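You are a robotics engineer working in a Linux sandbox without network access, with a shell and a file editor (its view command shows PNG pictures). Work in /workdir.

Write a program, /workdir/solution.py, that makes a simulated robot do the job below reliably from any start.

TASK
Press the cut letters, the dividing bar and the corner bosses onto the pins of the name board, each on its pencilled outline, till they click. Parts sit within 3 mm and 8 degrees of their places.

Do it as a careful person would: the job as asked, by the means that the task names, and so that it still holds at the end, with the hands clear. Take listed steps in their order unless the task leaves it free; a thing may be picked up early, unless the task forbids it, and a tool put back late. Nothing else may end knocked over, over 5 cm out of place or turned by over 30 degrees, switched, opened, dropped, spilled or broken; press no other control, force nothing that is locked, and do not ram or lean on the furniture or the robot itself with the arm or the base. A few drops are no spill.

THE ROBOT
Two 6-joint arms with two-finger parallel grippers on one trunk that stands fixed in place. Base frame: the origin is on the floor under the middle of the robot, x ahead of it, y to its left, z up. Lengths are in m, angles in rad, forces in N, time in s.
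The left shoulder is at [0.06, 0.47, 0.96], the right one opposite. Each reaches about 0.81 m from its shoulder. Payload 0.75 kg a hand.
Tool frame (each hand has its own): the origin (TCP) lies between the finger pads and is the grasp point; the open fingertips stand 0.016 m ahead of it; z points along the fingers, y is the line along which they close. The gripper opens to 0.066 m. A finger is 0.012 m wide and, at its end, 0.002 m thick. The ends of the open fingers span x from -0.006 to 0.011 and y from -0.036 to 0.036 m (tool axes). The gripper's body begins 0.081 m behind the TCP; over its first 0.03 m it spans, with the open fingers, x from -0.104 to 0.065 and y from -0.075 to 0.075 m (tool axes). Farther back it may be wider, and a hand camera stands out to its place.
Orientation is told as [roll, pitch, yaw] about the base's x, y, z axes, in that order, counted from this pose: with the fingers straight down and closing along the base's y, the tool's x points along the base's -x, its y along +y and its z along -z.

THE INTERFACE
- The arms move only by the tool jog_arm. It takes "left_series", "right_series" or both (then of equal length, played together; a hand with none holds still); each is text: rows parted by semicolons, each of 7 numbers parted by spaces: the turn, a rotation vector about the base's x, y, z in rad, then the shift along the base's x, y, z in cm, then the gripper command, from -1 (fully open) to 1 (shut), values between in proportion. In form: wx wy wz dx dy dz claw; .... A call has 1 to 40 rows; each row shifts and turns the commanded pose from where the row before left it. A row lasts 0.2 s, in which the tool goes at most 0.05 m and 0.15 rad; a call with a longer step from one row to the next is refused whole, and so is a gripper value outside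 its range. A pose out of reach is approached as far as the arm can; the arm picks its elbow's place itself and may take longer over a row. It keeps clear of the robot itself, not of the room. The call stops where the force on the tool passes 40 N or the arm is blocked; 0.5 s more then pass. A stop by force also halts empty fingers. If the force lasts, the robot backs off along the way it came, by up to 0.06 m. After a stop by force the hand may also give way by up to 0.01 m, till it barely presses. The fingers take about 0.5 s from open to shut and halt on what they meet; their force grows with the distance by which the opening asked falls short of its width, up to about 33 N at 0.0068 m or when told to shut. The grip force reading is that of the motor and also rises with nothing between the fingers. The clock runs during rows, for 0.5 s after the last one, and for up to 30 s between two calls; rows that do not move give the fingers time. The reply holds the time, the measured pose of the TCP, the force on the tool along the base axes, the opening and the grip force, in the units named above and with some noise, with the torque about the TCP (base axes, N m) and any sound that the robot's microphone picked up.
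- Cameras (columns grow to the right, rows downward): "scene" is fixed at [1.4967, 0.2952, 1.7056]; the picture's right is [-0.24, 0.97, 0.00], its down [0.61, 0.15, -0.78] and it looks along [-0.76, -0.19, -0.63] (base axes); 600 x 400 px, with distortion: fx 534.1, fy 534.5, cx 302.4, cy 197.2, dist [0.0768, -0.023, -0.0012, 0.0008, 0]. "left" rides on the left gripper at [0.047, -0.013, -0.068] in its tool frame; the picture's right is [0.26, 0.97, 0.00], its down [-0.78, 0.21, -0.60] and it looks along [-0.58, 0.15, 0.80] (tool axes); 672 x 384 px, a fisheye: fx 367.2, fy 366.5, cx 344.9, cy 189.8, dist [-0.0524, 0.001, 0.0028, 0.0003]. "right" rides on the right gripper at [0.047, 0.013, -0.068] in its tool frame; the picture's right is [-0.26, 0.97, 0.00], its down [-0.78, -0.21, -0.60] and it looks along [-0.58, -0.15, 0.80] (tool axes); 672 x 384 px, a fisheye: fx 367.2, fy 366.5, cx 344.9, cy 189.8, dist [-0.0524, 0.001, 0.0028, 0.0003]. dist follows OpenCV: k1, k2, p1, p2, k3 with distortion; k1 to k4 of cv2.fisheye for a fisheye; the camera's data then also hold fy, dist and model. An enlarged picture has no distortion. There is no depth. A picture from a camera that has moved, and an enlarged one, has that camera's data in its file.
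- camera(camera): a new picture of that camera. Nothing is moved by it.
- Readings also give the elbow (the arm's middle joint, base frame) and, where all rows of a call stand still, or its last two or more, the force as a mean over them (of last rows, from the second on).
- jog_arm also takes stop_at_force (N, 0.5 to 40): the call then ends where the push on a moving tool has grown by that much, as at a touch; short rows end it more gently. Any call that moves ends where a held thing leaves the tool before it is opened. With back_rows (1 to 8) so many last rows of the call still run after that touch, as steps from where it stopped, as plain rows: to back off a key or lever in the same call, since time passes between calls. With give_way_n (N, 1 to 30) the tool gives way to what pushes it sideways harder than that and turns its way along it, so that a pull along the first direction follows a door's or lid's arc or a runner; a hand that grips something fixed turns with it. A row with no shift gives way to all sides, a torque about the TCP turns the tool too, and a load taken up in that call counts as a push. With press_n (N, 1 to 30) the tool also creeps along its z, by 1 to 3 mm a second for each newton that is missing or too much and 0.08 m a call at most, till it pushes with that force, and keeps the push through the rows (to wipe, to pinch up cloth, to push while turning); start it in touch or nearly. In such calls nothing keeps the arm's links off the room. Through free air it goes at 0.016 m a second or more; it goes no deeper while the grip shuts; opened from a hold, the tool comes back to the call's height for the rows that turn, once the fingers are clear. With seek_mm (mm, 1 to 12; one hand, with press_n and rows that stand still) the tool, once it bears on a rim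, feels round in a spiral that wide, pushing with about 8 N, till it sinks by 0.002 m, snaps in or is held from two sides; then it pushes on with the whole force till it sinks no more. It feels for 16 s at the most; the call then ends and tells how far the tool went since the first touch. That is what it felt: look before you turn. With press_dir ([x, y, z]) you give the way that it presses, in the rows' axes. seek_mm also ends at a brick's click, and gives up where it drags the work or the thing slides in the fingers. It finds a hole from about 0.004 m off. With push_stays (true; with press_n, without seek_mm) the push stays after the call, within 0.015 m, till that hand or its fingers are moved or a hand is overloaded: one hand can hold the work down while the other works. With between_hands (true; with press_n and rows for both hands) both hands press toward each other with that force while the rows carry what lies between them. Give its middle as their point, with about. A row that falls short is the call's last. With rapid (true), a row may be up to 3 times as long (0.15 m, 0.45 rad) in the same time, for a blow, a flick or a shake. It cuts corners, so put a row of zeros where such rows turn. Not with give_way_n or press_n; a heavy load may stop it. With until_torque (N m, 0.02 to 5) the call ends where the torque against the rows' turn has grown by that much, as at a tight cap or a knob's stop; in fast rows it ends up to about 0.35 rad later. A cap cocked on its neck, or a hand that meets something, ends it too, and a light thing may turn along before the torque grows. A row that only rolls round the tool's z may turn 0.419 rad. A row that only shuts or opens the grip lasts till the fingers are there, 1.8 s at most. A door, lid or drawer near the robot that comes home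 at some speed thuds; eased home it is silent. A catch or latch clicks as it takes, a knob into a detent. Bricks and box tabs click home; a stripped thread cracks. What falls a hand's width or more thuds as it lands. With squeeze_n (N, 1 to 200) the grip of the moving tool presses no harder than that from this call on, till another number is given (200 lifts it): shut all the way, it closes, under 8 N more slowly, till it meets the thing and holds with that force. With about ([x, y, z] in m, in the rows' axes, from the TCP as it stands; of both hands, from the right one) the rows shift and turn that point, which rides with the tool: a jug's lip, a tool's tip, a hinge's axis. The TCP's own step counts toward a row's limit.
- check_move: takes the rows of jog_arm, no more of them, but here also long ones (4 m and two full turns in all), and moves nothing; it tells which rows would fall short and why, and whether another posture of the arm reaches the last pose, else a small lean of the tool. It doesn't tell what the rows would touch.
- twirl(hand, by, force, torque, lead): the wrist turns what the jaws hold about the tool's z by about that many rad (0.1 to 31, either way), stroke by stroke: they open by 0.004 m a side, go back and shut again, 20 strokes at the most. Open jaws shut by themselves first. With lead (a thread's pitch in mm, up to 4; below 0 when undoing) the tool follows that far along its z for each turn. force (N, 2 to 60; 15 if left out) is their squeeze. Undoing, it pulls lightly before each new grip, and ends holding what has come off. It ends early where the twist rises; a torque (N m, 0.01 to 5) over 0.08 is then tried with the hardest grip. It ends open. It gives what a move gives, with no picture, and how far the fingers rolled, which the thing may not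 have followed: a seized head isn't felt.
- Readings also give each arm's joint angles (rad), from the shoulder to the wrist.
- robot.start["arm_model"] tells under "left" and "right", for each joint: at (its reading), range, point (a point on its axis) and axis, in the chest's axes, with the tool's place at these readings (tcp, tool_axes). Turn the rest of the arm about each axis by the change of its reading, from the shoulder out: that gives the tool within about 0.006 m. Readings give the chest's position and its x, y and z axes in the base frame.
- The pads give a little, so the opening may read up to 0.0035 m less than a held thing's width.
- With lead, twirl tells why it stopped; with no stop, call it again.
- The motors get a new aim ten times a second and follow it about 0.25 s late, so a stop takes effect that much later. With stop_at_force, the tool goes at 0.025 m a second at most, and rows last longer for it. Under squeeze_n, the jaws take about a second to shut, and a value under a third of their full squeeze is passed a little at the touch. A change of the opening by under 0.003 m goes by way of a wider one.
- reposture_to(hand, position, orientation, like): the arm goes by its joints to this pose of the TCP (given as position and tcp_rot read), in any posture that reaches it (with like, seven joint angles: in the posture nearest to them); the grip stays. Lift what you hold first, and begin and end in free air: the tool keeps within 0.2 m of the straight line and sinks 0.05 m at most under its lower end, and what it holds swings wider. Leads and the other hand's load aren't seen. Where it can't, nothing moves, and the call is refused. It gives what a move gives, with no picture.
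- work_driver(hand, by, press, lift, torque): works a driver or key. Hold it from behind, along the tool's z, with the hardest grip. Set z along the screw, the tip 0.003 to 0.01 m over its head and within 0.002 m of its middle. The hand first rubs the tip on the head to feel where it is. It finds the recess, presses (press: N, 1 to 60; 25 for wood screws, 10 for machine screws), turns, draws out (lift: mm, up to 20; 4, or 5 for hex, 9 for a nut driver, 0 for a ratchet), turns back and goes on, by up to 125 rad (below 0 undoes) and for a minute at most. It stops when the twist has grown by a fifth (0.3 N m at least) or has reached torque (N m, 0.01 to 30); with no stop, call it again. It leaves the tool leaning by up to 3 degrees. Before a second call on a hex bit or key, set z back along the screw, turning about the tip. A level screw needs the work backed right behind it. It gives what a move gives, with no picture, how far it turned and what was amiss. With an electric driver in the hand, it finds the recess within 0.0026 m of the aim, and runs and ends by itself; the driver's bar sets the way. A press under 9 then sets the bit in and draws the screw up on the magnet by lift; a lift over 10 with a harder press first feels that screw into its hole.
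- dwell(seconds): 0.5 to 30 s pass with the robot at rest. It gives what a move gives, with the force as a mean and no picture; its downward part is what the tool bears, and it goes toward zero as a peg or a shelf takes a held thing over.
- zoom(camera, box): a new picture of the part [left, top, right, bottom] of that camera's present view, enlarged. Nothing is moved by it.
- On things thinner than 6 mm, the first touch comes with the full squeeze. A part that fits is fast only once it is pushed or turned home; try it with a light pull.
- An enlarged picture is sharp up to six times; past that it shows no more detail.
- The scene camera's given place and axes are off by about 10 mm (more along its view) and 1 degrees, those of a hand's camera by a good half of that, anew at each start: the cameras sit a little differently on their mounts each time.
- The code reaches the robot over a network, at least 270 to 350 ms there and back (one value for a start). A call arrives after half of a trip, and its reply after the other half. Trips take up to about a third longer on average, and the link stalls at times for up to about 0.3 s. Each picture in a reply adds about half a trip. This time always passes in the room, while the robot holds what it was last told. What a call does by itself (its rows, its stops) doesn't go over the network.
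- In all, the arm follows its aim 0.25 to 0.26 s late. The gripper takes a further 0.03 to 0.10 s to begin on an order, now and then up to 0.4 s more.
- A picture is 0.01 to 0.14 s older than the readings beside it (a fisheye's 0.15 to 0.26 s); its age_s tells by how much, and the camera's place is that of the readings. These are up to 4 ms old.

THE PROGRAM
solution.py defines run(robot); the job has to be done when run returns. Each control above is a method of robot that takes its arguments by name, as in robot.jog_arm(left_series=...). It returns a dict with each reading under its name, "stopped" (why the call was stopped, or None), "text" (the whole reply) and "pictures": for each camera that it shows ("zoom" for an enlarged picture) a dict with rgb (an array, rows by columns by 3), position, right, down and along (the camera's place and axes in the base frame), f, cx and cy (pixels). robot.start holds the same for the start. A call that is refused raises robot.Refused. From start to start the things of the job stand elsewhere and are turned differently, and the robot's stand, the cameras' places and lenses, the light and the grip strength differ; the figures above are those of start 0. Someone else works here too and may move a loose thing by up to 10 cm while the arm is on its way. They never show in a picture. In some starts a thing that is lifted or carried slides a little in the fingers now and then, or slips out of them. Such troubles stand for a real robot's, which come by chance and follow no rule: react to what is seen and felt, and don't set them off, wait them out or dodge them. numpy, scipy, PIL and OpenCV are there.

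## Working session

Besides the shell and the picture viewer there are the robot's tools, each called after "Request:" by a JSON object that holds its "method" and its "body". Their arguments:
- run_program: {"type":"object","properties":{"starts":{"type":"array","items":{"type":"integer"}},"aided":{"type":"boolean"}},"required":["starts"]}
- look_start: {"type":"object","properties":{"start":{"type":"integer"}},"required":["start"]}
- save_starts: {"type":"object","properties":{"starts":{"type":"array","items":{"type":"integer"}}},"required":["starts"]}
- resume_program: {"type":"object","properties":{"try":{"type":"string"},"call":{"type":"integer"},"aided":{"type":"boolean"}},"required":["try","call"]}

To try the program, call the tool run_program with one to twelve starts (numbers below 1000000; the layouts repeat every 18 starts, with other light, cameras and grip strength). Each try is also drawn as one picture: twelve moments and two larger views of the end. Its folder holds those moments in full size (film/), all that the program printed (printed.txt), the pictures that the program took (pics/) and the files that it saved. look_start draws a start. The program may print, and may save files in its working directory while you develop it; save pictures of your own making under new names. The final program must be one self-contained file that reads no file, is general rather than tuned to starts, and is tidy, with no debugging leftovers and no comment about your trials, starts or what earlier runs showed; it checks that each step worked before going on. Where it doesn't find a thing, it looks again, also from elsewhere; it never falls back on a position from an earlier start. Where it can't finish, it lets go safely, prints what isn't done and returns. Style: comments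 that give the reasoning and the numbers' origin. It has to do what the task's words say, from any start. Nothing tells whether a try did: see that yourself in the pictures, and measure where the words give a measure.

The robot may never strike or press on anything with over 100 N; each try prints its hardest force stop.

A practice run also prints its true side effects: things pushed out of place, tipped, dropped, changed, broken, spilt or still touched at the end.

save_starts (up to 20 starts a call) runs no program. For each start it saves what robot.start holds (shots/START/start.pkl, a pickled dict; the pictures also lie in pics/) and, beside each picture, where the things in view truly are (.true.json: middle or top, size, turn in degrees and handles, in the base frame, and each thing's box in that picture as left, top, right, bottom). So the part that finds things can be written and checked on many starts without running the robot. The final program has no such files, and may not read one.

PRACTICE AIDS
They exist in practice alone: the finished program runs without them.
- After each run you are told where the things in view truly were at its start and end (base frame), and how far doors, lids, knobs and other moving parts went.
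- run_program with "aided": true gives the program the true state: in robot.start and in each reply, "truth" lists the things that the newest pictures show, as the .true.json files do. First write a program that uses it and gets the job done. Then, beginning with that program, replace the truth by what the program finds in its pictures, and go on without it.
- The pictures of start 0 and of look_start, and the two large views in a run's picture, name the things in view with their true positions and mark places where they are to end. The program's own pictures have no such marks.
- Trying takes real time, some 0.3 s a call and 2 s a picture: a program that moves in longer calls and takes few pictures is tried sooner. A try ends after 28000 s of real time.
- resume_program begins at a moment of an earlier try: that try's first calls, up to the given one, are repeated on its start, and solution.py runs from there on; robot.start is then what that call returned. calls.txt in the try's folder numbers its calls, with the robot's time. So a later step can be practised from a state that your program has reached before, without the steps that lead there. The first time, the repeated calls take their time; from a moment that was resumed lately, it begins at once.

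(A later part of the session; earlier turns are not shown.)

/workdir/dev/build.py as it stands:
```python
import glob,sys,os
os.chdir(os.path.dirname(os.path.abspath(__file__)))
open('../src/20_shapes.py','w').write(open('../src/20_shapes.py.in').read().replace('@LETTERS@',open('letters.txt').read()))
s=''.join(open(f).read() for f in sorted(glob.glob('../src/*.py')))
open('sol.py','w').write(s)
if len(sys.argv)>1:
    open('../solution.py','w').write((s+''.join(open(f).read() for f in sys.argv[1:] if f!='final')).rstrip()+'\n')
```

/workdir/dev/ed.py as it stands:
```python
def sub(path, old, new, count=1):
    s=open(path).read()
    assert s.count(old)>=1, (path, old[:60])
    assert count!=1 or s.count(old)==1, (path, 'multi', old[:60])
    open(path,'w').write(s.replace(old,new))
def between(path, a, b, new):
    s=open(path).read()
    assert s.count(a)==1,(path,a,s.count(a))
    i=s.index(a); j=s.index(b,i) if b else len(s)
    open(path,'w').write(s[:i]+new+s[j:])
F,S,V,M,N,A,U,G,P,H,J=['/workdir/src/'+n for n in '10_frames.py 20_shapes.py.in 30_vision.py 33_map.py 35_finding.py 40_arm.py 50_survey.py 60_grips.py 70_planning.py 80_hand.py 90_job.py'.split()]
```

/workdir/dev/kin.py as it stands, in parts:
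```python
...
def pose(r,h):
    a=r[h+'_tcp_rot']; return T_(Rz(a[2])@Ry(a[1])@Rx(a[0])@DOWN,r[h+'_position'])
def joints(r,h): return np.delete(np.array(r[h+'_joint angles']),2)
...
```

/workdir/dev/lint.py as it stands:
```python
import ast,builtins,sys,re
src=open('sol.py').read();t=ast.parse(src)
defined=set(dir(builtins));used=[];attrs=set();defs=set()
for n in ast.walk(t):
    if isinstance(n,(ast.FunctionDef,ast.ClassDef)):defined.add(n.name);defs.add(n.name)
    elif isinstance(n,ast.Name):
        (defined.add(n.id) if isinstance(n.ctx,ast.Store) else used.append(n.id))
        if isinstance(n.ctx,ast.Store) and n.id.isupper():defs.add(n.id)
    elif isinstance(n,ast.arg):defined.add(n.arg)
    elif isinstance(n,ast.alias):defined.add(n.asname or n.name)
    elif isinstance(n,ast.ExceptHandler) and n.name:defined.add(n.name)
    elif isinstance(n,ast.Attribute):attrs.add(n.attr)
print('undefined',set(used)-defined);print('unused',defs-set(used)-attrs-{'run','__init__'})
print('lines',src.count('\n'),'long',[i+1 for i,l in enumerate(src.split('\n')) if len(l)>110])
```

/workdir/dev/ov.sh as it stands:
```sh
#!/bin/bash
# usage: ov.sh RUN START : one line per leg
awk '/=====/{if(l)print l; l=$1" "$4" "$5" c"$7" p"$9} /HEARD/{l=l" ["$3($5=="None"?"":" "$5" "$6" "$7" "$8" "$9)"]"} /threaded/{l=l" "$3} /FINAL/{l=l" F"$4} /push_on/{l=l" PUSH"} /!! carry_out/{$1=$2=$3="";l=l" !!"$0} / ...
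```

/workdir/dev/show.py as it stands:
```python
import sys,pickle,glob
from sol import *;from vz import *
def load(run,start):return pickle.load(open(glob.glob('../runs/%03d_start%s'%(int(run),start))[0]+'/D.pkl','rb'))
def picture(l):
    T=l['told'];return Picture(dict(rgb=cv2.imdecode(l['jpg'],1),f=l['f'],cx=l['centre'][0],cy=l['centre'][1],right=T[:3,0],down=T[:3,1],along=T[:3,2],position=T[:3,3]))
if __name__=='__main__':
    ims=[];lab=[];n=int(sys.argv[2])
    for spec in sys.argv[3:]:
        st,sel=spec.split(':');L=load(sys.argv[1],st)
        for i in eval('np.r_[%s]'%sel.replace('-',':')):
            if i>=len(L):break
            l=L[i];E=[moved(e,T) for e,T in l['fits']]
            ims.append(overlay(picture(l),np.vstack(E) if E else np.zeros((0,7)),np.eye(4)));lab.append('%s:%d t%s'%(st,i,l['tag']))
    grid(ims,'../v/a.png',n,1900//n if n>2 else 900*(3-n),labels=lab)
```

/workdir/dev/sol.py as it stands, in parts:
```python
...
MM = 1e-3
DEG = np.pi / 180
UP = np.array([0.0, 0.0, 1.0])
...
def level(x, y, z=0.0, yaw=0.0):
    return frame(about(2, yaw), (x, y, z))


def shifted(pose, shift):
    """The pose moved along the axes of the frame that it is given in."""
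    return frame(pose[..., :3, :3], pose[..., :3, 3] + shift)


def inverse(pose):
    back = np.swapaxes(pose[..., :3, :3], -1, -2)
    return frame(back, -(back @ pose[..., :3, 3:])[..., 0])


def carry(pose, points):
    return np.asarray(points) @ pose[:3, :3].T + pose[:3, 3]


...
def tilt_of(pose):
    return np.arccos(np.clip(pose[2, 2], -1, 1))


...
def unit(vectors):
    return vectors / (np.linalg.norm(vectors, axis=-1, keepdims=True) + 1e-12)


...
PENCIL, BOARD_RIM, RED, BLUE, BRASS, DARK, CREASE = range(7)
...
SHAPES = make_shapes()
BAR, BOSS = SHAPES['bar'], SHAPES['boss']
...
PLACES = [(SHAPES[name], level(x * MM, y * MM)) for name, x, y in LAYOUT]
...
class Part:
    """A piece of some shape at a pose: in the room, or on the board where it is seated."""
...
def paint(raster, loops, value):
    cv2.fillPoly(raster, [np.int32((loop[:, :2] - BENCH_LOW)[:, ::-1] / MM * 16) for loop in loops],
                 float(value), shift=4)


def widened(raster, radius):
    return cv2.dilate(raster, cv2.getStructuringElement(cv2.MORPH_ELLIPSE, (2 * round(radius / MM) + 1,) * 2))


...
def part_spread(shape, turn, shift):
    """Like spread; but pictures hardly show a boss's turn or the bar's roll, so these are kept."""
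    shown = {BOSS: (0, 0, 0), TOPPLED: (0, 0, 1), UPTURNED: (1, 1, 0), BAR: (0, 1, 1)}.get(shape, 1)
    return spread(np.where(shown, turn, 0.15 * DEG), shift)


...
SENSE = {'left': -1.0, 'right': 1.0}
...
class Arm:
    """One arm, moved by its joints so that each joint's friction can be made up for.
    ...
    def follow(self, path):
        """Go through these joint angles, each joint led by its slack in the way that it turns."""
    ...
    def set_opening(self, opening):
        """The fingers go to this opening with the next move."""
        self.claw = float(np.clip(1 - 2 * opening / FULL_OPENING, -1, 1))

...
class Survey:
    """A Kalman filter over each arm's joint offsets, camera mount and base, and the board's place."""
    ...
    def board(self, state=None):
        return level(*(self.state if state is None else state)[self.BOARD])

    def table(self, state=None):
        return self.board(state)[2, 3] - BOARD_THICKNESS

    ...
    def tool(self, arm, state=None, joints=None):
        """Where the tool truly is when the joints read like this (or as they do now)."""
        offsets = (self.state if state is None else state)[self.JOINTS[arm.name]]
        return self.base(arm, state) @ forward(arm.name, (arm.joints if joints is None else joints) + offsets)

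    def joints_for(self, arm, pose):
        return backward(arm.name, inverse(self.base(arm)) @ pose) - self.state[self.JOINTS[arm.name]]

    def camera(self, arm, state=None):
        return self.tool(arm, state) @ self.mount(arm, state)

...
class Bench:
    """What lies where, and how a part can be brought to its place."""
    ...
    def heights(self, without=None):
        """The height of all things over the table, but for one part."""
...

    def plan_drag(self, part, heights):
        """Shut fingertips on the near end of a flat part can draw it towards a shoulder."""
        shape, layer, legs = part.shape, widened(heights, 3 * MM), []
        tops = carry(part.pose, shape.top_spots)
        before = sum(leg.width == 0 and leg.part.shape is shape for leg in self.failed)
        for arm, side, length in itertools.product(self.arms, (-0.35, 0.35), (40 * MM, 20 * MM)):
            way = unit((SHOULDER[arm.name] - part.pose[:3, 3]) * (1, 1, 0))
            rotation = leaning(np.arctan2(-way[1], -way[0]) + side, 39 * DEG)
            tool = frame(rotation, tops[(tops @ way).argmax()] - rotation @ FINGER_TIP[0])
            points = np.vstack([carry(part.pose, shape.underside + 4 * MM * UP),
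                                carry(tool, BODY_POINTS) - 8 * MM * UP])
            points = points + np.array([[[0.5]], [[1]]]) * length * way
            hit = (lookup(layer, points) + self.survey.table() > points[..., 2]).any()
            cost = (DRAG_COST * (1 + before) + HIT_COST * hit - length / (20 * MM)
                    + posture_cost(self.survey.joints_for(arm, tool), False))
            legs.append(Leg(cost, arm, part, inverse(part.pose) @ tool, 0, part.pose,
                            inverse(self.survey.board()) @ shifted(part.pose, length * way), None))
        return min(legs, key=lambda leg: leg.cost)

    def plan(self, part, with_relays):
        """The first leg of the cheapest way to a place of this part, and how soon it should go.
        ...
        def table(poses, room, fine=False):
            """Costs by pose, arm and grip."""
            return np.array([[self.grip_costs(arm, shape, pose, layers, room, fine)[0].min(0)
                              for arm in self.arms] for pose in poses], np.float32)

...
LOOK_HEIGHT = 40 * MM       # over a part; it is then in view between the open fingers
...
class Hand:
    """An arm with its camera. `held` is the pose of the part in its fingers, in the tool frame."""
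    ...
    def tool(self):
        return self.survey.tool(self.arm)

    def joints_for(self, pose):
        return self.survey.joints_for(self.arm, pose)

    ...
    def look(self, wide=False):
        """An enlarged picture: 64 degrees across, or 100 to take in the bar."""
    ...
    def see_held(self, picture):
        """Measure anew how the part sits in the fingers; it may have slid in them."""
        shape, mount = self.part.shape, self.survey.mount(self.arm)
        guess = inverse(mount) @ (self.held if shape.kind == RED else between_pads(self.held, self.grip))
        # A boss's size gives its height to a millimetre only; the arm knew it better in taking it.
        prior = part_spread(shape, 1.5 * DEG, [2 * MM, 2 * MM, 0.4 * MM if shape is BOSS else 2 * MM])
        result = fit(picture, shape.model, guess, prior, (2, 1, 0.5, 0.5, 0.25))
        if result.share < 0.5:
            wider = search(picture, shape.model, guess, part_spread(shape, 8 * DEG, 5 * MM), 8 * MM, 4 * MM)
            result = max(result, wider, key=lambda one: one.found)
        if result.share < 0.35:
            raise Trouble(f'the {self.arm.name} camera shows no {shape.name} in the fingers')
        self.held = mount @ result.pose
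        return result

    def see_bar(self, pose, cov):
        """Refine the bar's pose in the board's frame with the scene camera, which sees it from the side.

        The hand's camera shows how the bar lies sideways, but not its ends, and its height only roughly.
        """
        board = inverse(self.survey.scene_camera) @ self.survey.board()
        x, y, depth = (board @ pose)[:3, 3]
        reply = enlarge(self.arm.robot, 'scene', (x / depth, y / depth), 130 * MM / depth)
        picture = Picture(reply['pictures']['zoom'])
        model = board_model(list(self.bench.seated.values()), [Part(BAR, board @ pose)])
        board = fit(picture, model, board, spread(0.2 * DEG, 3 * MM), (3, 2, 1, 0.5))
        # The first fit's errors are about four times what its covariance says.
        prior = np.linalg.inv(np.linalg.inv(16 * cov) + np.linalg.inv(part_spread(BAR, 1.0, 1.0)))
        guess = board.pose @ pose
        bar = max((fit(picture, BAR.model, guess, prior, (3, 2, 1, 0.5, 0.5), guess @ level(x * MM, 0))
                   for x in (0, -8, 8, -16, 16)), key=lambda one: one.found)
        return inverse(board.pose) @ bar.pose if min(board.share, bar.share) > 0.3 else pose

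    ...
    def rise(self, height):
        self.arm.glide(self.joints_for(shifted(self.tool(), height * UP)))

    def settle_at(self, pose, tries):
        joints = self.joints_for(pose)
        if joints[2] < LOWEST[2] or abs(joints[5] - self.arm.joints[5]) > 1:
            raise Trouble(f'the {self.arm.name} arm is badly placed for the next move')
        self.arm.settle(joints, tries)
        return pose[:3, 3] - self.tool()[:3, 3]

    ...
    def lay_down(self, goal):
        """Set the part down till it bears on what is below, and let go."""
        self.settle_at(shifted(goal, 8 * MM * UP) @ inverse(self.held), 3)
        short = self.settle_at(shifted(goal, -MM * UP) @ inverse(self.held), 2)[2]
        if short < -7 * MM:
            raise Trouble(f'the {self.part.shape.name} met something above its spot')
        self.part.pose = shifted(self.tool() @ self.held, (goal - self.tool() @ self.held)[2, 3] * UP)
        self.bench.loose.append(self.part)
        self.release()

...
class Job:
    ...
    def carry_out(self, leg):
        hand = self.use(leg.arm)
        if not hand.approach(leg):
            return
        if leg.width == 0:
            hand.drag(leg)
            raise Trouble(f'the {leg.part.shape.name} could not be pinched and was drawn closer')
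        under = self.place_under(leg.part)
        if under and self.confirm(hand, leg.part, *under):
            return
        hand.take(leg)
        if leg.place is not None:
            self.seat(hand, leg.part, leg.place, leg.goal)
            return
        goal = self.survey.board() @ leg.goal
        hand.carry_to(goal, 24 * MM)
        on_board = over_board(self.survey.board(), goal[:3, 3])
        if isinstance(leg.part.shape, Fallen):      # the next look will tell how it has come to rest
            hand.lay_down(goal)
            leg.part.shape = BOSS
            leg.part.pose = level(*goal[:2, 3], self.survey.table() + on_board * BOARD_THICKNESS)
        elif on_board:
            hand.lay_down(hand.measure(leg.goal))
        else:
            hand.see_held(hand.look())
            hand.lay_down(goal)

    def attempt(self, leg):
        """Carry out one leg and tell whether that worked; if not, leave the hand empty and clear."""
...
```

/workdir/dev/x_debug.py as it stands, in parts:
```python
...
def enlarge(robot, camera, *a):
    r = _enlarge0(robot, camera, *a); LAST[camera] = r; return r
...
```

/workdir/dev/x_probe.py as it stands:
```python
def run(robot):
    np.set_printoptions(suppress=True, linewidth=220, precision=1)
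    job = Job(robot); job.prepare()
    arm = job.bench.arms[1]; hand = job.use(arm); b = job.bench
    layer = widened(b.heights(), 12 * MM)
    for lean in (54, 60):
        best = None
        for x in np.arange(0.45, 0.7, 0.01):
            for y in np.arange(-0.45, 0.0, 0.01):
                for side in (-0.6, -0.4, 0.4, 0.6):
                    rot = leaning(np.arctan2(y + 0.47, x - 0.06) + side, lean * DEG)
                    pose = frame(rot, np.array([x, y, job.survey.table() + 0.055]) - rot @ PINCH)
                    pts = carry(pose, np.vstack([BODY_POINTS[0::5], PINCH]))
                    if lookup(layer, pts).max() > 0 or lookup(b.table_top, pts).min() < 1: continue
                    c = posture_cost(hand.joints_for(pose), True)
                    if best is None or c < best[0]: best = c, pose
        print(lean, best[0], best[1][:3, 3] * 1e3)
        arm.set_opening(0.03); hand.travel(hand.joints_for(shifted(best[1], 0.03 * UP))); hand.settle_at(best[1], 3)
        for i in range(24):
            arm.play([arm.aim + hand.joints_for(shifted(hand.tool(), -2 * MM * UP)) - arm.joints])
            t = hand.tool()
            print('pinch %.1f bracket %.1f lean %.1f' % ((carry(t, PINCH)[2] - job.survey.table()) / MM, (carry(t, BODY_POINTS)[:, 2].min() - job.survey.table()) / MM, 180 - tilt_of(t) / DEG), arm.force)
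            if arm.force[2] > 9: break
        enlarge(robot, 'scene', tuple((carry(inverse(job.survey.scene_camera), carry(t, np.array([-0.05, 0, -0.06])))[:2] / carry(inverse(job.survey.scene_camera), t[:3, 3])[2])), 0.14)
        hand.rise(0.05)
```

```bash
cd /workdir/dev; python3 - <<'E'
from ed import *
sub(H,'''        # A boss's size gives its height to a millimetre only; the arm knew it better in taking it.
        prior = part_spread(shape, 1.5 * DEG, [2 * MM, 2 * MM, 0.4 * MM if shape is BOSS else 2 * MM])
''','''        # A boss's size gives its height to a millimetre only; the arm knew it better in taking it.
        # The bar can tip between the flat pads, but it can't swing sideways.
        prior = part_spread(shape, np.array([1.5, 1.5, 0.2 if shape is BAR else 1.5]) * DEG,
                            np.array([2, 2, 0.4 if shape is BOSS else 2]) * MM)
''')
sub(H,'''        # The first fit's errors are about four times what its covariance says.
        prior = np.linalg.inv(np.linalg.inv(16 * cov) + np.linalg.inv(part_spread(BAR, 1.0, 1.0)))
''','''        # The first fit counts half: enough to hold the bar along this camera's line of sight.
        prior = np.linalg.inv(np.linalg.inv(2 * cov) + np.linalg.inv(part_spread(BAR, 1.0, 1.0)))
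''')
sub(H,'''        if short < -7 * MM:
            raise''','''        if short < -7 * MM:
            self.rise(2 * MM)       # takes the push off
            raise''')
sub(J,'''        else:
            hand.see_held(hand.look())
            hand.lay_down(goal)
''','''        else:
            if leg.part.shape is not BAR:       # its height, judged by its width alone, can be 6 mm off
                hand.see_held(hand.look())
            hand.lay_down(goal)
''')
between(P,"    def plan_drag(","        tops = carry(part.pose, shape.top_spots)\n        before",'''    def plan_drag(self, part, heights):
        """Shut fingertips on the near end of a flat part can draw it towards a shoulder.

        On top of it the hand can lean by 48 degrees, with its bracket still 16 mm off the table.
        """
        shape, layer, legs = part.shape, widened(heights, 3 * MM), []
''')
sub(P,'''        for arm, side, length in itertools.product(self.arms, (-0.35, 0.35), (40 * MM, 20 * MM)):
''','''        for arm, side, lean, length in itertools.product(self.arms, (-0.35, -0.2, 0.2, 0.35), (39, 44, 48),
                                                         (40 * MM, 20 * MM)):
''')
sub(P,"+ side, 39 * DEG)","+ side, lean * DEG)")
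sub(P,"HIT_COST * hit - length / (20 * MM)\n","HIT_COST * hit - length / (20 * MM) + (lean - 39) / 5\n")
E
python3 build.py; python3 lint.py; cat > k8.py <<'E'
import pickle
from show import *
L=load(38,118);st=pickle.load(open('../shots/10/start.pkl','rb'))
class Rb: start=st
sc=[l for l in L if l['tag'].startswith('scene')][1];hl=[l for l in L if 'state' in l][45]
sv=Survey(sc['camera']);sv.state=hl['state'].copy();arms=[Arm(Rb,x) for x in SENSE];b=Bench(sv,arms)
z=sv.table();ni=SHAPES['ni']
b.seated={i:Part(*PLACES[i]) for i in (0,1,2,3,5,6,7)}
P=lambda s,x,y,a:Part(s,level(x*MM,y*MM,z,a*DEG))
others=[P(BAR,465,-234,177),P(BOSS,446,473,0),P(BOSS,372,517,0),P(BOSS,562,-95,0),P(BOSS,387,-37,0)]
b.table_top[:]=0;paint(b.table_top,[np.array([[.33,-.35],[.66,-.35],[.66,.6],[.33,.6]])],1)
for x,y,a in ((666,-18,-91),(672,-12,-91),(680,-10,-91),(690,-10,-91),(621,42,116),(640,10,0),(650,0,0),(780,-200,0),(800,-250,40)):
    p=P(ni,x,y,a);b.loose=others+[p];l=b.plan(p,True)[0];d=b.plan_drag(p,b.heights(p))
    print(x,y,'r %.3f'%min(np.hypot(x*MM-.06,y*MM-s) for s in (.47,-.47)),l.arm.name,'cost %.1f w %.0f lean %.0f'%(l.cost,l.width/MM,180-tilt_of(l.grip)/DEG),'drag %.1f'%d.cost,180-tilt_of(d.grip)/DEG,sv.joints_for(d.arm,p.pose@d.grip).round(2))
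E
python3 k8.py
```

```text
undefined set()
unused set()
lines 2399 long []
666 -18 r 0.756 right cost 22.4 w 0 lean 48 drag 22.4 48.00000000000003 [ 0.68  1.19  0.78 -0.51  0.4  -2.52]
672 -12 r 0.764 left cost inf w 50 lean 10 drag inf 39.0 [0.57 1.44 0.19 0.44 0.84 2.49]
680 -10 r 0.772 left cost inf w 50 lean 10 drag inf 39.0 [0.56 1.44 0.19 0.44 0.84 2.49]
690 -10 r 0.780 left cost inf w 50 lean 10 drag inf 39.0 [0.55 1.43 0.19 0.44 0.85 2.49]
621 42 r 0.706 left cost 5.2 w 53 lean 39 drag 10.1 39.0 [0.54 1.07 0.94 0.64 0.5  2.22]
640 10 r 0.740 right cost 16.6 w 0 lean 48 drag 16.6 48.00000000000003 [ 0.73  1.16  0.85 -0.55  0.36 -2.47]
650 0 r 0.754 right cost 17.6 w 0 lean 48 drag 17.6 48.00000000000003 [ 0.71  1.17  0.83 -0.54  0.37 -2.48]
780 -200 r 0.769 left cost inf w 50 lean 10 drag inf 39.0 [0.67 1.42 0.19 0.43 0.85 2.51]
800 -250 r 0.772 left cost inf w 50 lean 10 drag inf 39.0 [0.71 1.42 0.19 0.41 0.85 2.53]
```

```bash
cd /workdir/dev; cat > x_ni.py <<'E'

_run1 = run
def run(robot):
    def snap(tag):
        for cam, box in (('left', [190, 40, 500, 340]), ('scene', [260, 200, 420, 310])):
            robot.zoom(camera=cam, box=box)
    start = robot.start
    pics = {c: robot.camera(camera=c)['pictures'][c] for c in ('scene', 'left', 'right')}
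    snap('before')
    r = robot.jog_arm(left_series='0 0 0 0 0 0 1'); print('closed', r['left_grip_width'], r.get('heard'))
    snap('after')
    robot.jog_arm(left_series='0 0 0 0 0 0 -0.8')
    r = robot.jog_arm(left_series='0 0 0 0 0 2 -0.8; 0 0 0 0 0 2 -0.8; 0 0 0 0 0 2 -0.8')
    pics = {c: robot.camera(camera=c)['pictures'][c] for c in ('scene', 'left', 'right')}
    r = dict(robot.dwell(seconds=1)); r['pictures'] = pics
    class R:
        def __getattr__(self, k): return getattr(robot, k)
    rb = R(); rb.start = r
    init = Job.__init__
    def i2(j, robot):
        init(j, robot); j.bench.seated = {i: Part(*PLACES[i]) for i in (0, 1, 2, 3, 5, 6, 7)}
        for a in j.bench.arms: a.clicks = 4
    Job.__init__ = i2
    fin = Job.finish
    Job.finish = lambda j, kinds: fin(j, kinds) if BRASS not in kinds else None
    _run1(rb)
E
python3 build.py x_debug.py x_ni.py
```

```text
(no output)
```

Request:
{"method": "resume_program", "body": {"try": "038_start118", "call": 472, "aided": false}}

```text
start 118: the program ran to its end; ended at 1211 s after 221 calls; force stops 0; side effects: none; picture: runs/039_start118/film.png
truly, at the start (base frame, m): name board middle [0.451, 0.17, 0.75], turned -93.0 degrees; cut letter middle [0.54, -0.31, 0.746], turned 149.0 degrees; cut letter middle [0.525, 0.56, 0.746], turned -177.0 degrees; cut letter middle [0.47, -0.13, 0.746], turned 79.0 degrees; cut letter middle [0.486, -0.055, 0.746], turned -83.0 degrees; cut letter middle [0.629, 0.035, 0.746], turned 115.0 degrees; cut letter middle [0.624, 0.329, 0.747], turned -142.0 degrees; cut letter middle [0.585, 0.404, 0.746], turned 2.0 degrees; cut letter middle [0.408, 0.427, 0.746], turned -11.0 degrees; dividing bar middle [0.47, -0.239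, 0.746], turned -3.0 degrees; corner boss middle [0.569, -0.101, 0.748], turned 59.0 degrees; corner boss middle [0.394, -0.042, 0.748], turned 106.0 degrees; corner boss middle [0.384, 0.512, 0.748], turned -74.0 degrees; corner boss middle [0.458, 0.467, 0.748], turned -114.0 degrees; clip jaw middle [0.62, 0.487, 0.754], turned to -0.0 degrees (shut 0.0, open 40.0); binder clip middle [0.625, 0.485, 0.748], turned 160.0 degrees
truly, at the end (base frame, m): name board middle [0.445, 0.173, 0.75], turned -92.0 degrees; cut letter middle [0.487, 0.253, 0.758], turned -93.0 degrees; cut letter middle [0.493, 0.189, 0.758], turned -93.0 degrees; cut letter middle [0.383, 0.066, 0.758], turned 88.0 degrees; cut letter middle [0.488, 0.085, 0.758], turned -93.0 degrees; cut letter middle [0.402, 0.276, 0.758], turned -92.0 degrees; cut letter middle [0.392, 0.216, 0.758], turned -92.0 degrees; cut letter middle [0.396, 0.137, 0.758], turned -92.0 degrees; cut letter middle [0.48, 0.137, 0.758], turned 87.0 degrees; dividing bar middle [0.445, 0.173, 0.758], turned 88.0 degrees; corner boss middle [0.569, -0.101, 0.748], turned 59.0 degrees; corner boss middle [0.394, -0.042, 0.748], turned 106.0 degrees; corner boss middle [0.384, 0.512, 0.748], turned -74.0 degrees; corner boss middle [0.458, 0.467, 0.748], turned -114.0 degrees
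truly, parts that move: clip jaw turns from 0 (shut) to 40 (open) degrees: -0 at the start, -0 to -0 on the way, -0 at the end
closed 0.0535 None
Not pressed on: boss, boss, boss, boss.
sim 1211 real 883
```

```bash
cd /workdir/dev; ls ../runs/039_start118/pics | grep png | head -14 | tr '\n' ' '; bash ov.sh 39 118; python3 - <<'E'
import cv2,glob,numpy as np
fs=sorted(glob.glob('../runs/039_start118/pics/*_zoom.png'),key=lambda f:int(f.split('/')[-1].split('_')[0]))[:4]
ims=[cv2.resize(cv2.imread(f),(800,560)) for f in fs];print(fs)
cv2.imwrite('../v/a.png',np.vstack([np.hstack(ims[:2]),np.hstack(ims[2:])]))
E
```

```text
514_scene.png 515_left.png 516_right.png 517_zoom.png 518_zoom.png 520_zoom.png 521_zoom.png 524_scene.png 525_left.png 526_right.png 532_scene.png 533_zoom.png 534_zoom.png 535_zoom.png 926 left ni c6.9 p4 True [snap] F0.09
1052 right bar c5.4 pNone
1098 left bar c0.3 p8 True [snap] F0.42
['../runs/039_start118/pics/517_zoom.png', '../runs/039_start118/pics/518_zoom.png', '../runs/039_start118/pics/520_zoom.png', '../runs/039_start118/pics/521_zoom.png']
```

View /workdir/v/a.png

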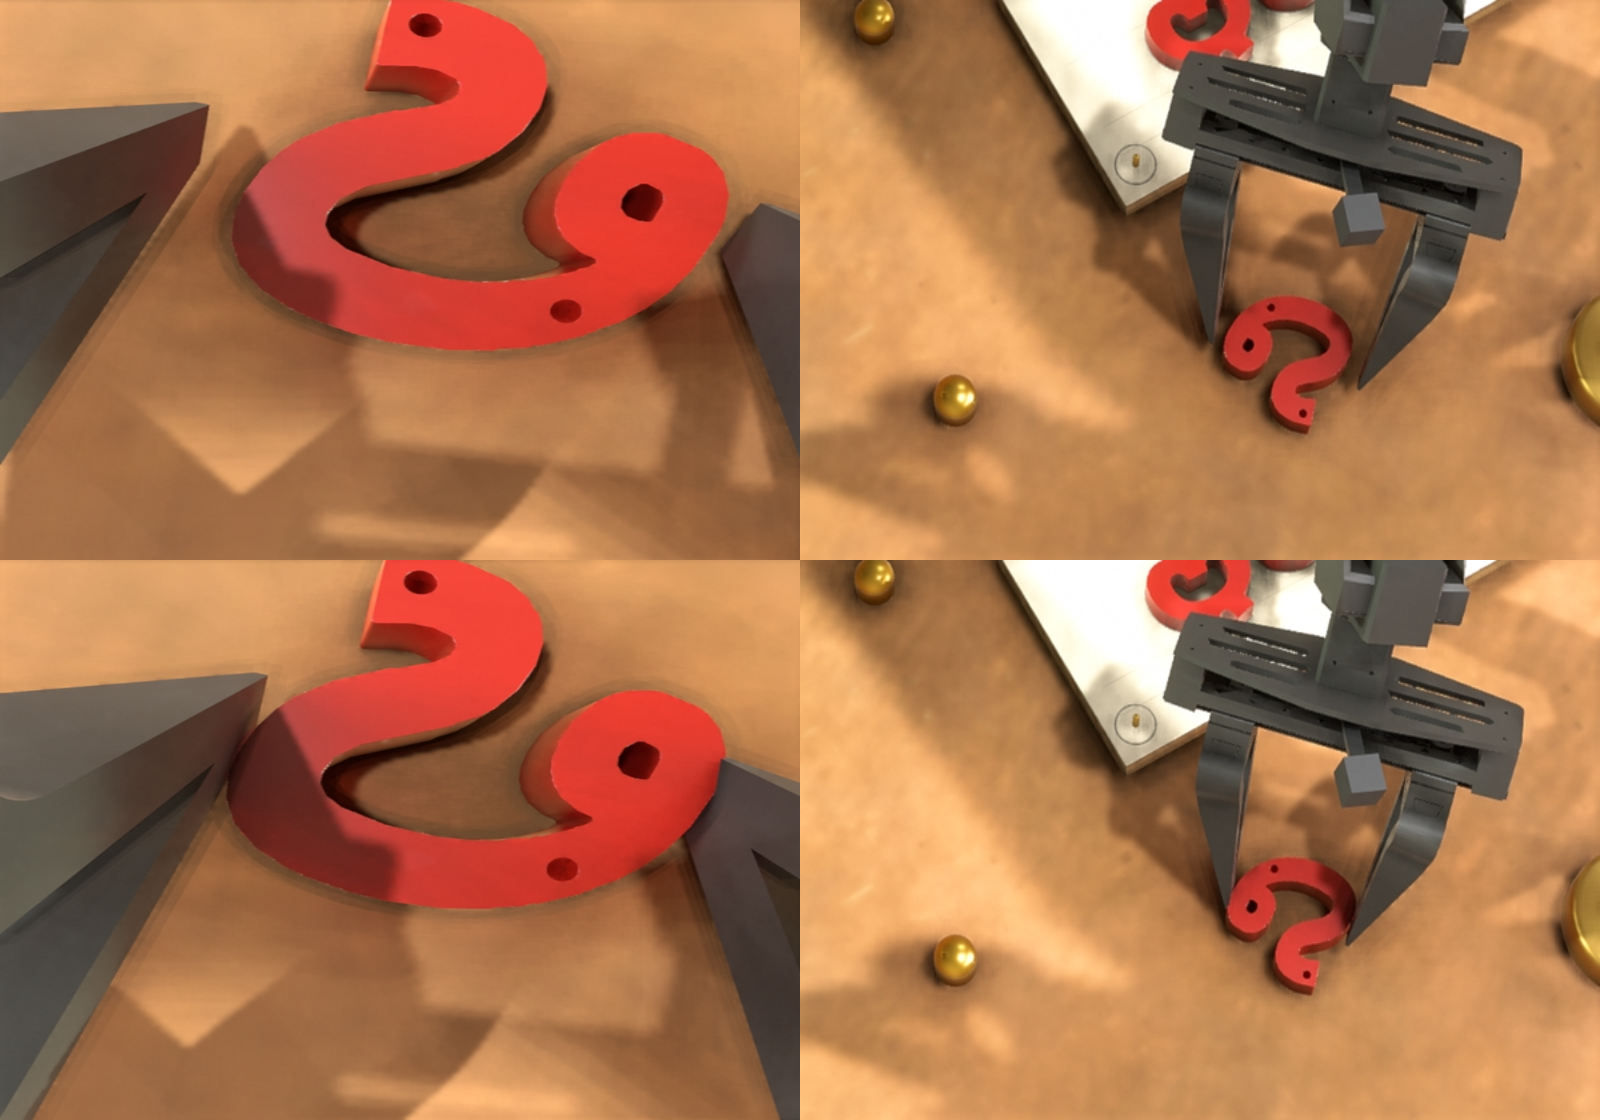

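```bash
cd /workdir/dev; sed -e "s/^    r = robot.jog_arm(left_series='0 0 0 0 0 0 1').*/    print(start['left_grip_width'], start.get('heard'))/" -e "/snap('after')/d" -e "s/fin(j, kinds) if BRASS not in kinds else None/fin(j, kinds) if BLUE not in kinds else None/" x_ni.py > x_ni2.py; python3 build.py x_debug.py x_ni2.py
```

```text
(no output)
```

Request:
{"method": "resume_program", "body": {"try": "038_start118", "call": 473, "aided": false}}

```text
start 118: the program ran to its end; ended at 1597 s after 281 calls; force stops 0; side effects: none; picture: runs/040_start118/film.png
truly, at the start (base frame, m): name board middle [0.451, 0.17, 0.75], turned -93.0 degrees; cut letter middle [0.54, -0.31, 0.746], turned 149.0 degrees; cut letter middle [0.525, 0.56, 0.746], turned -177.0 degrees; cut letter middle [0.47, -0.13, 0.746], turned 79.0 degrees; cut letter middle [0.486, -0.055, 0.746], turned -83.0 degrees; cut letter middle [0.629, 0.035, 0.746], turned 115.0 degrees; cut letter middle [0.624, 0.329, 0.747], turned -142.0 degrees; cut letter middle [0.585, 0.404, 0.746], turned 2.0 degrees; cut letter middle [0.408, 0.427, 0.746], turned -11.0 degrees; dividing bar middle [0.47, -0.239, 0.746], turned -3.0 degrees; corner boss middle [0.569, -0.101, 0.748], turned 59.0 degrees; corner boss middle [0.394, -0.042, 0.748], turned 106.0 degrees; corner boss middle [0.384, 0.512, 0.748], turned -74.0 degrees; corner boss middle [0.458, 0.467, 0.748], turned -114.0 degrees; clip jaw middle [0.62, 0.487, 0.754], turned to -0.0 degrees (shut 0.0, open 40.0); binder clip middle [0.625, 0.485, 0.748], turned 160.0 degrees
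truly, at the end (base frame, m): name board middle [0.449, 0.174, 0.75], turned -92.0 degrees; cut letter middle [0.491, 0.253, 0.758], turned -93.0 degrees; cut letter middle [0.496, 0.189, 0.758], turned -93.0 degrees; cut letter middle [0.387, 0.067, 0.758], turned 88.0 degrees; cut letter middle [0.492, 0.086, 0.758], turned -93.0 degrees; cut letter middle [0.673, -0.024, 0.746], turned -92.0 degrees; cut letter middle [0.396, 0.217, 0.758], turned -92.0 degrees; cut letter middle [0.4, 0.137, 0.758], turned -92.0 degrees; cut letter middle [0.484, 0.138, 0.758], turned 87.0 degrees; dividing bar middle [0.47, -0.239, 0.746], turned -3.0 degrees; corner boss middle [0.569, -0.101, 0.748], turned 59.0 degrees; corner boss middle [0.394, -0.042, 0.748], turned 106.0 degrees; corner boss middle [0.384, 0.512, 0.748], turned -74.0 degrees; corner boss middle [0.458, 0.467, 0.748], turned -114.0 degrees
truly, parts that move: clip jaw turns from 0 (shut) to 40 (open) degrees: -0 at the start, -0 to -0 on the way, -0 at the end
0.0 None
Trying again: the ni could not be pinched and was drawn closer.
Trying again: the ni could not be pinched and was drawn closer.
Trying again: the ni could not be pinched and was drawn closer.
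Trying again: the ni could not be pinched and was drawn closer.
Trying again: the ni could not be pinched and was drawn closer.
Trying again: the ni could not be pinched and was drawn closer.
Not pressed on: ni, bar, boss, boss, boss, boss.
sim 1588 real 856
```

```bash
cd /workdir/dev; grep -v -E "stock|search|fit " ../runs/040_start118/trace.txt | grep -A14 "=====" | cut -c1-170 | head -64; python3 - <<'E'
import pickle
st=pickle.load(open('../shots/10/start.pkl','rb'))
for j in st['arm_model']['right']['joints'] if isinstance(st['arm_model']['right'],dict) and 'joints' in st['arm_model']['right'] else [st['arm_model']['right']]:print(j)
E
```

```text
  926  carry_out ===== right ni cost 21.8 place None from [665.9  -18.88 743.83] to [214.05 201.37 -11.36] lean 48 real 178
  926   approach 
  966      pic 7
  966   drag 
  972      settled 2 [-0.99  0.16  0.08] sag [-2. 34.  1.  1. -4. -1.] F [ 9.2  8.3 -6.4]
  975      settled 2 [2.01 1.29 4.5 ] sag [-2. 27. 12. -2. -3.  1.] F [-12.1 -11.6   4.5]
  981   !! carry_out the ni could not be pinched and was drawn closer
  981  put_back 
  981   release 
  985  scene 
  997   look_around 
  997    pic 8
  997  carry_out ===== right ni cost 34.8 place None from [666.17 -18.49 743.9 ] to [212.7  201.39 -11.33] lean 48 real 259
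  997   approach 
 1036      pic 9
 1036   drag 
 1042      settled 2 [-1.8  -0.44 -1.65] sag [-1. 29.  4. -6.  8.  7.] F [13.1 12.7 -6.2]
 1045      settled 2 [ 2.24 -0.57  2.53] sag [-0. 23. 25. -5.  8.  7.] F [-11.7 -10.8   4.6]
 1051   !! carry_out the ni could not be pinched and was drawn closer
 1051  put_back 
 1051   release 
 1054  scene 
 1066   look_around 
 1066    pic 10
 1066  carry_out ===== right ni cost 47.0 place None from [666.23 -18.57 743.98] to [212.45 201.51 -11.28] lean 48 real 345
 1066   approach 
 1108      pic 11
 1108   drag 
 1115      settled 2 [-1.35 -1.99 -2.27] sag [ -3.  34.  13.  11.  -1. -12.] F [-2.4 -2.  -2.9]
 1118      settled 2 [ 0.15 -1.94 -1.25] sag [-3. 38. -4. 18.  8. -6.] F [ 4.5  4.7 -5.1]
 1124   !! carry_out the ni could not be pinched and was drawn closer
 1124  put_back 
 1124   release 
 1127  measure_all 
 1127   scene 
 1139   calibrate 
 1152      pic 12
 1165      pic 13
 1178      pic 14
--
 1253  carry_out ===== right ni cost 58.1 place None from [667.17 -20.63 743.62] to [213.69 201.63 -11.28] lean 48 real 525
 1253   approach 
 1297      pic 19
 1297   drag 
 1304      settled 2 [ 0.02 -1.58 -0.05] sag [ -4.  36.  -1.  19.   2. -16.] F [ 2.9  1.6 -3.3]
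 1307      settled 2 [1.27 1.66 4.19] sag [-4. 28. 12.  0. -7. -0.] F [-9.7 -9.9  3.8]
 1313   !! carry_out the ni could not be pinched and was drawn closer
 1313  put_back 
 1313   release 
 1316  scene 
 1328   look_around 
 1328    pic 20
 1328  carry_out ===== right ni cost 71.1 place None from [667.17 -20.46 743.58] to [212.11 201.5  -11.29] lean 48 real 615
 1328   approach 
 1371      pic 21
 1371   drag 
 1378      settled 2 [ 0.51 -0.24  2.01] sag [ -6.  37.   2.  15.   3. -15.] F [-3.2 -2.  -3.5]
 1380      settled 2 [-0.64 -0.65 -0.11] sag [ -6.  37.  -0.  16.   8. -17.] F [-11.2  -9.9   5.6]
 1387   !! carry_out the ni could not be pinched and was drawn closer
 1387  put_back 
 1387   release 
 1390  scene 
 1402   look_around 
 1402    pic 22
{'at': [1.07442, 0.42028, 0.0, 1.35176, 0.00035, 1.38178, 1.07285], 'range': [[-3.05433, 3.05433], [-1.81514, 1.22173], [0.0, 0.0], [0.03491, 3.10669], [-3.05433, 3.05433], [-1.8326, 2.19911], [-3.05433, 3.05433]], 'point': [[0.06, -0.47, -0.0481], [0.06, -0.47, 0.0], [0.06, -0.47, 0.0], [0.1442, -0.3146, 0.2496], [0.2375, -0.1423, 0.2097], [0.2842, -0.0561, 0.1897], [0.2836, -0.0572, 0.0849]], 'axis': [[0.0, 0.0, 1.0], [-0.8793, 0.4763, 0.0], [0.0, 0.0, 0.0], [-0.8793, 0.4763, 0.0], [0.4667, 0.8616, -0.1998], [-0.8792, 0.4764, 0.0004], [-0.0062, -0.0105, -0.9999]], 'slides': [False, False, False, False, False, False, False], 'tcp': [0.283, -0.0582, -0.0101], 'tool_axes': [[-1.0, -0.0005, 0.0054], [-0.0006, 0.9999, -0.0105], [-0.0054, -0.0105, -0.9999]]}
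```

View /workdir/runs/040_start118/film.png

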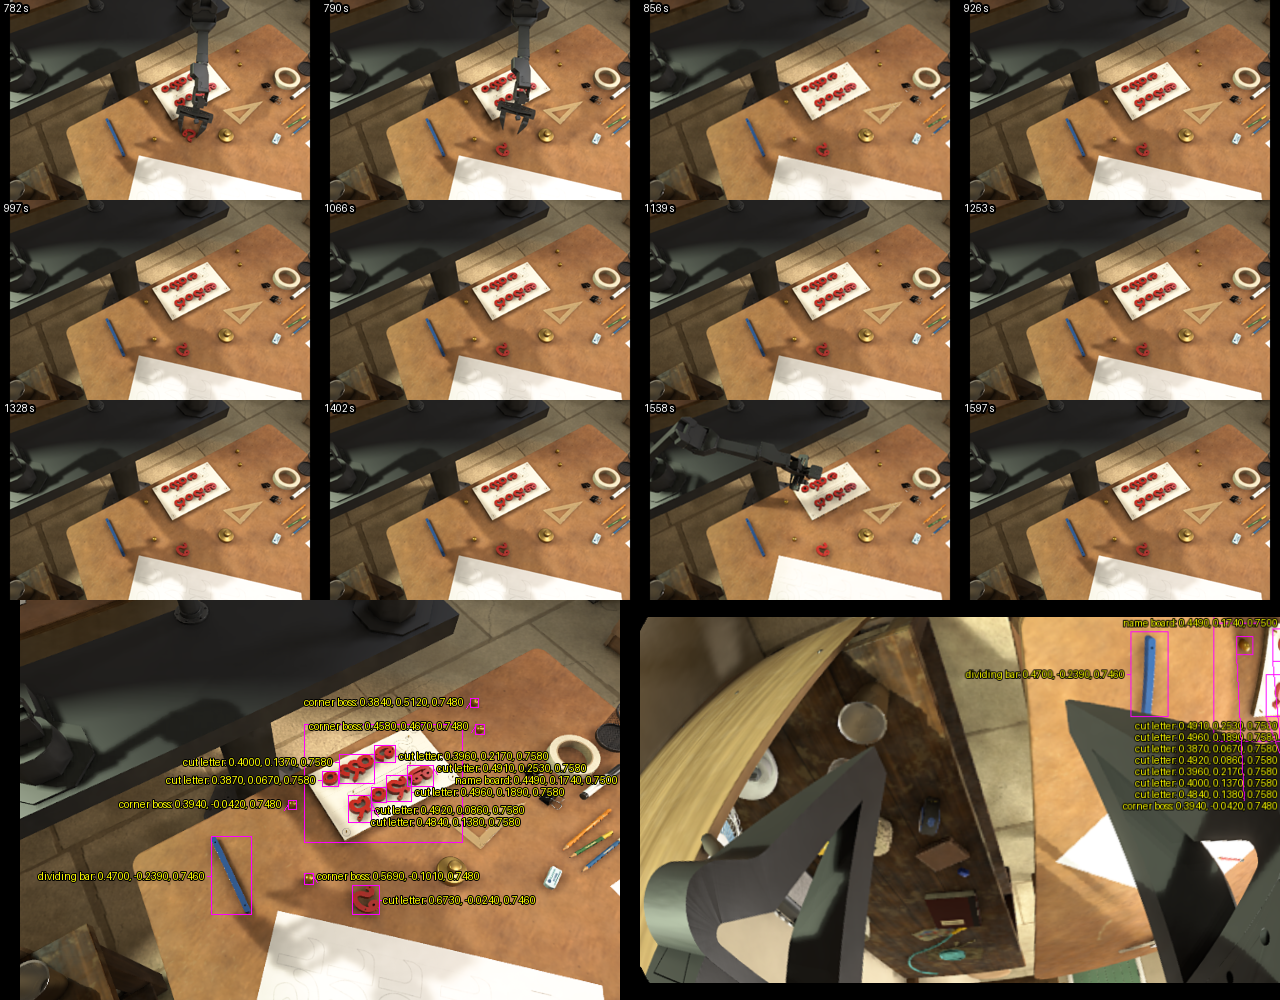

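```bash
cd /workdir/dev; grep -n "top_spots" -B2 -A3 ../src/20_shapes.py.in | cut -c1-140; grep -A3 "pic 7$" ../runs/040_start118/trace.txt | head -3 | cut -c1-150; grep -A12 "===== left ni" ../runs/039_start118/trace.txt | cut -c1-150; awk '/===== left ni/{f=1} f&&/fit \[2, 6\]/{print; exit}' ../runs/039_start118/trace.txt
cat > x_dr.py <<'E'

def _drag(self, leg):
    start, end = leg.start @ leg.grip, self.survey.board() @ leg.goal @ leg.grip
    def show(tag, pic=False):
        d = (self.tool() - start)[:3, 3]; w = unit((end - start)[:3, 3] * (1, 1, 0))
        print(tag, 'in %.1f side %.1f z %.1f' % (d @ w / MM, np.cross(w, d)[2] / MM, d[2] / MM), 'F', self.arm.force, 'q', self.arm.joints.round(3), 'lag', ((self.arm.joints - self.arm.aim) * 1e3).round(0))
        if pic:
            x, y, depth = carry(inverse(self.survey.scene_camera), leg.start[:3, 3])
            enlarge(self.arm.robot, 'scene', (x / depth, y / depth), 110 * MM / depth); self.look()
    self.arm.set_opening(5 * MM)
    for height in (20 * MM, 8 * MM):
        self.settle_at(shifted(start, height * UP), 2); show('over')
    self.arm.follow(self.joints_for(shifted(start, np.linspace(4 * MM * UP, -10 * MM * UP, 4)))); show('down', True)
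    sag = self.arm.sag
    for k in range(1, 5):
        self.arm.sag = sag
        self.arm.follow(self.joints_for(shifted(start, np.outer((k - .5, k), (end - start)[:3, 3] * (1, 1, 0)) / 4 - 10 * MM * UP))); show('drag', k == 1)
    self.rise(LOOK_HEIGHT)
    raise KeyError('done')
Hand.drag = _drag
E
python3 build.py x_debug.py x_dr.py x_ni2.py
```

```text
88-        inner = self.outline[::4, :3] + np.cross(UP, self.outline[::4, 3:]) * 5 * MM
89-        self.underside = np.vstack([self.outline[::4, :3], inner[self.distance(inner) < 0][::2]])
90:        self.top_spots = self.underside[self.distance(self.underside) < -3 * MM] + self.height * UP
91-
92-    def distance(self, points):
93-        """Distance from the outline in plan, below zero inside; about 25 mm at the most."""
  966      pic 7
  966       search [2, 6] 0.57 201 [ 0.28 -0.07 -0.04 -1.61 -0.28 -0.35]
  966       search [2, 6] 0.58 204 [ 0.33 -0.03 -0.07 -1.63 -0.26 -0.39]
  926  carry_out ===== left ni cost 6.9 place 4 from [622.49  41.35 742.87] to [-101.   -47.5    0. ] lean 39 real 650
  926   approach 
  970      pic 7
  970       search [2, 6] 0.79 261 [ 0.59  0.84 -0.6   2.59  1.62  1.31]
  970   take 
  976      settled 3 [ 0.25 -0.96  1.53] sag [-0. 29. 15.  1. -5. -3.] F [ 0.9  0.6 -4.3]
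  979      settled 2 [-0.95  0.78 -2.04] sag [ -0.  26.  13. -14.  -0.  15.] F [-8.8  6.4  4.1]
  982      settled 2 [ 0.58 -0.56  1.54] sag [-1. 26. 13.  7.  2. -6.] F [-3.9  2.3  3. ]
  983     opening 53.4 of 53.9 held-grip [-0.07  0.28 -0.   -1.37 -0.37  1.96]
  983   carry_to 
  999      settled 1 [0.42 0.63 0.13] sag [-3. 25.  6.  2. -4. -0.] F [1.8 0.1 1.6]
  999   thread_on 
  999    line_up 
  999        fit [2, 6] 0.76 236 [ 0.37  0.54  0.58  0.2   0.52 -1.53]
```

Request:
{"method": "resume_program", "body": {"try": "038_start118", "call": 473, "aided": false}}

```text
start 118: the program ran to its end; ended at 991 s after 75 calls; force stops 0; side effects: none; picture: runs/041_start118/film.png
truly, at the start (base frame, m): name board middle [0.451, 0.17, 0.75], turned -93.0 degrees; cut letter middle [0.54, -0.31, 0.746], turned 149.0 degrees; cut letter middle [0.525, 0.56, 0.746], turned -177.0 degrees; cut letter middle [0.47, -0.13, 0.746], turned 79.0 degrees; cut letter middle [0.486, -0.055, 0.746], turned -83.0 degrees; cut letter middle [0.629, 0.035, 0.746], turned 115.0 degrees; cut letter middle [0.624, 0.329, 0.747], turned -142.0 degrees; cut letter middle [0.585, 0.404, 0.746], turned 2.0 degrees; cut letter middle [0.408, 0.427, 0.746], turned -11.0 degrees; dividing bar middle [0.47, -0.239, 0.746], turned -3.0 degrees; corner boss middle [0.569, -0.101, 0.748], turned 59.0 degrees; corner boss middle [0.394, -0.042, 0.748], turned 106.0 degrees; corner boss middle [0.384, 0.512, 0.748], turned -74.0 degrees; corner boss middle [0.458, 0.467, 0.748], turned -114.0 degrees; clip jaw middle [0.62, 0.487, 0.754], turned to -0.0 degrees (shut 0.0, open 40.0); binder clip middle [0.625, 0.485, 0.748], turned 160.0 degrees
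truly, at the end (base frame, m): name board middle [0.449, 0.174, 0.75], turned -92.0 degrees; cut letter middle [0.491, 0.253, 0.758], turned -93.0 degrees; cut letter middle [0.496, 0.189, 0.758], turned -93.0 degrees; cut letter middle [0.387, 0.067, 0.758], turned 88.0 degrees; cut letter middle [0.492, 0.086, 0.758], turned -93.0 degrees; cut letter middle [0.673, -0.025, 0.746], turned -92.0 degrees; cut letter middle [0.396, 0.217, 0.758], turned -92.0 degrees; cut letter middle [0.4, 0.137, 0.758], turned -92.0 degrees; cut letter middle [0.484, 0.138, 0.758], turned 87.0 degrees; dividing bar middle [0.47, -0.239, 0.746], turned -3.0 degrees; corner boss middle [0.569, -0.101, 0.748], turned 59.0 degrees; corner boss middle [0.394, -0.042, 0.748], turned 106.0 degrees; corner boss middle [0.384, 0.512, 0.748], turned -74.0 degrees; corner boss middle [0.458, 0.467, 0.748], turned -114.0 degrees
truly, parts that move: clip jaw turns from 0 (shut) to 40 (open) degrees: -0 at the start, -0 to -0 on the way, -0 at the end
0.0 None
over in -0.3 side 0.7 z 20.5 F [ 7.4  6.9 -5.2] q [ 0.68  1.16  0.78 -0.48  0.42 -2.55] lag [-0. 53. 11. -3.  0.  5.]
over in -1.2 side -1.8 z 10.2 F [-5.1 -5.3  2.8] q [ 0.69  1.18  0.77 -0.52  0.42 -2.51] lag [ 0. 12.  9. -9.  1. 10.]
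down in -1.9 side -2.1 z -0.8 F [-8.7 -8.5  8.2] q [ 0.69  1.21  0.76 -0.53  0.4  -2.48] lag [ -0.  -4.  17. -13.  -1.  12.]
drag in 9.8 side -1.1 z -7.3 F [10.1 10.  -2.3] q [ 0.68  1.16  0.87 -0.6   0.35 -2.42] lag [-0. 34. 10. -9. -5.  5.]
drag in 21.0 side -0.4 z -12.5 F [10.4 10.2 -5. ] q [ 0.68  1.13  0.96 -0.69  0.31 -2.32] lag [-1. 44.  4. -9. -3.  7.]
drag in 31.4 side -0.3 z -12.7 F [ 9.   9.8 -5.3] q [ 0.68  1.09  1.04 -0.79  0.28 -2.22] lag [-1. 45.  3. -3. -0.  2.]
drag in 40.9 side 1.1 z -12.5 F [ 8.8  8.2 -5.7] q [ 0.68  1.06  1.11 -0.91  0.25 -2.09] lag [-1. 48. -3. -8.  4. 11.]
Giving up: 'done'.
Not pressed on: ni, bar, boss, boss, boss, boss.
sim 991 real 278
```

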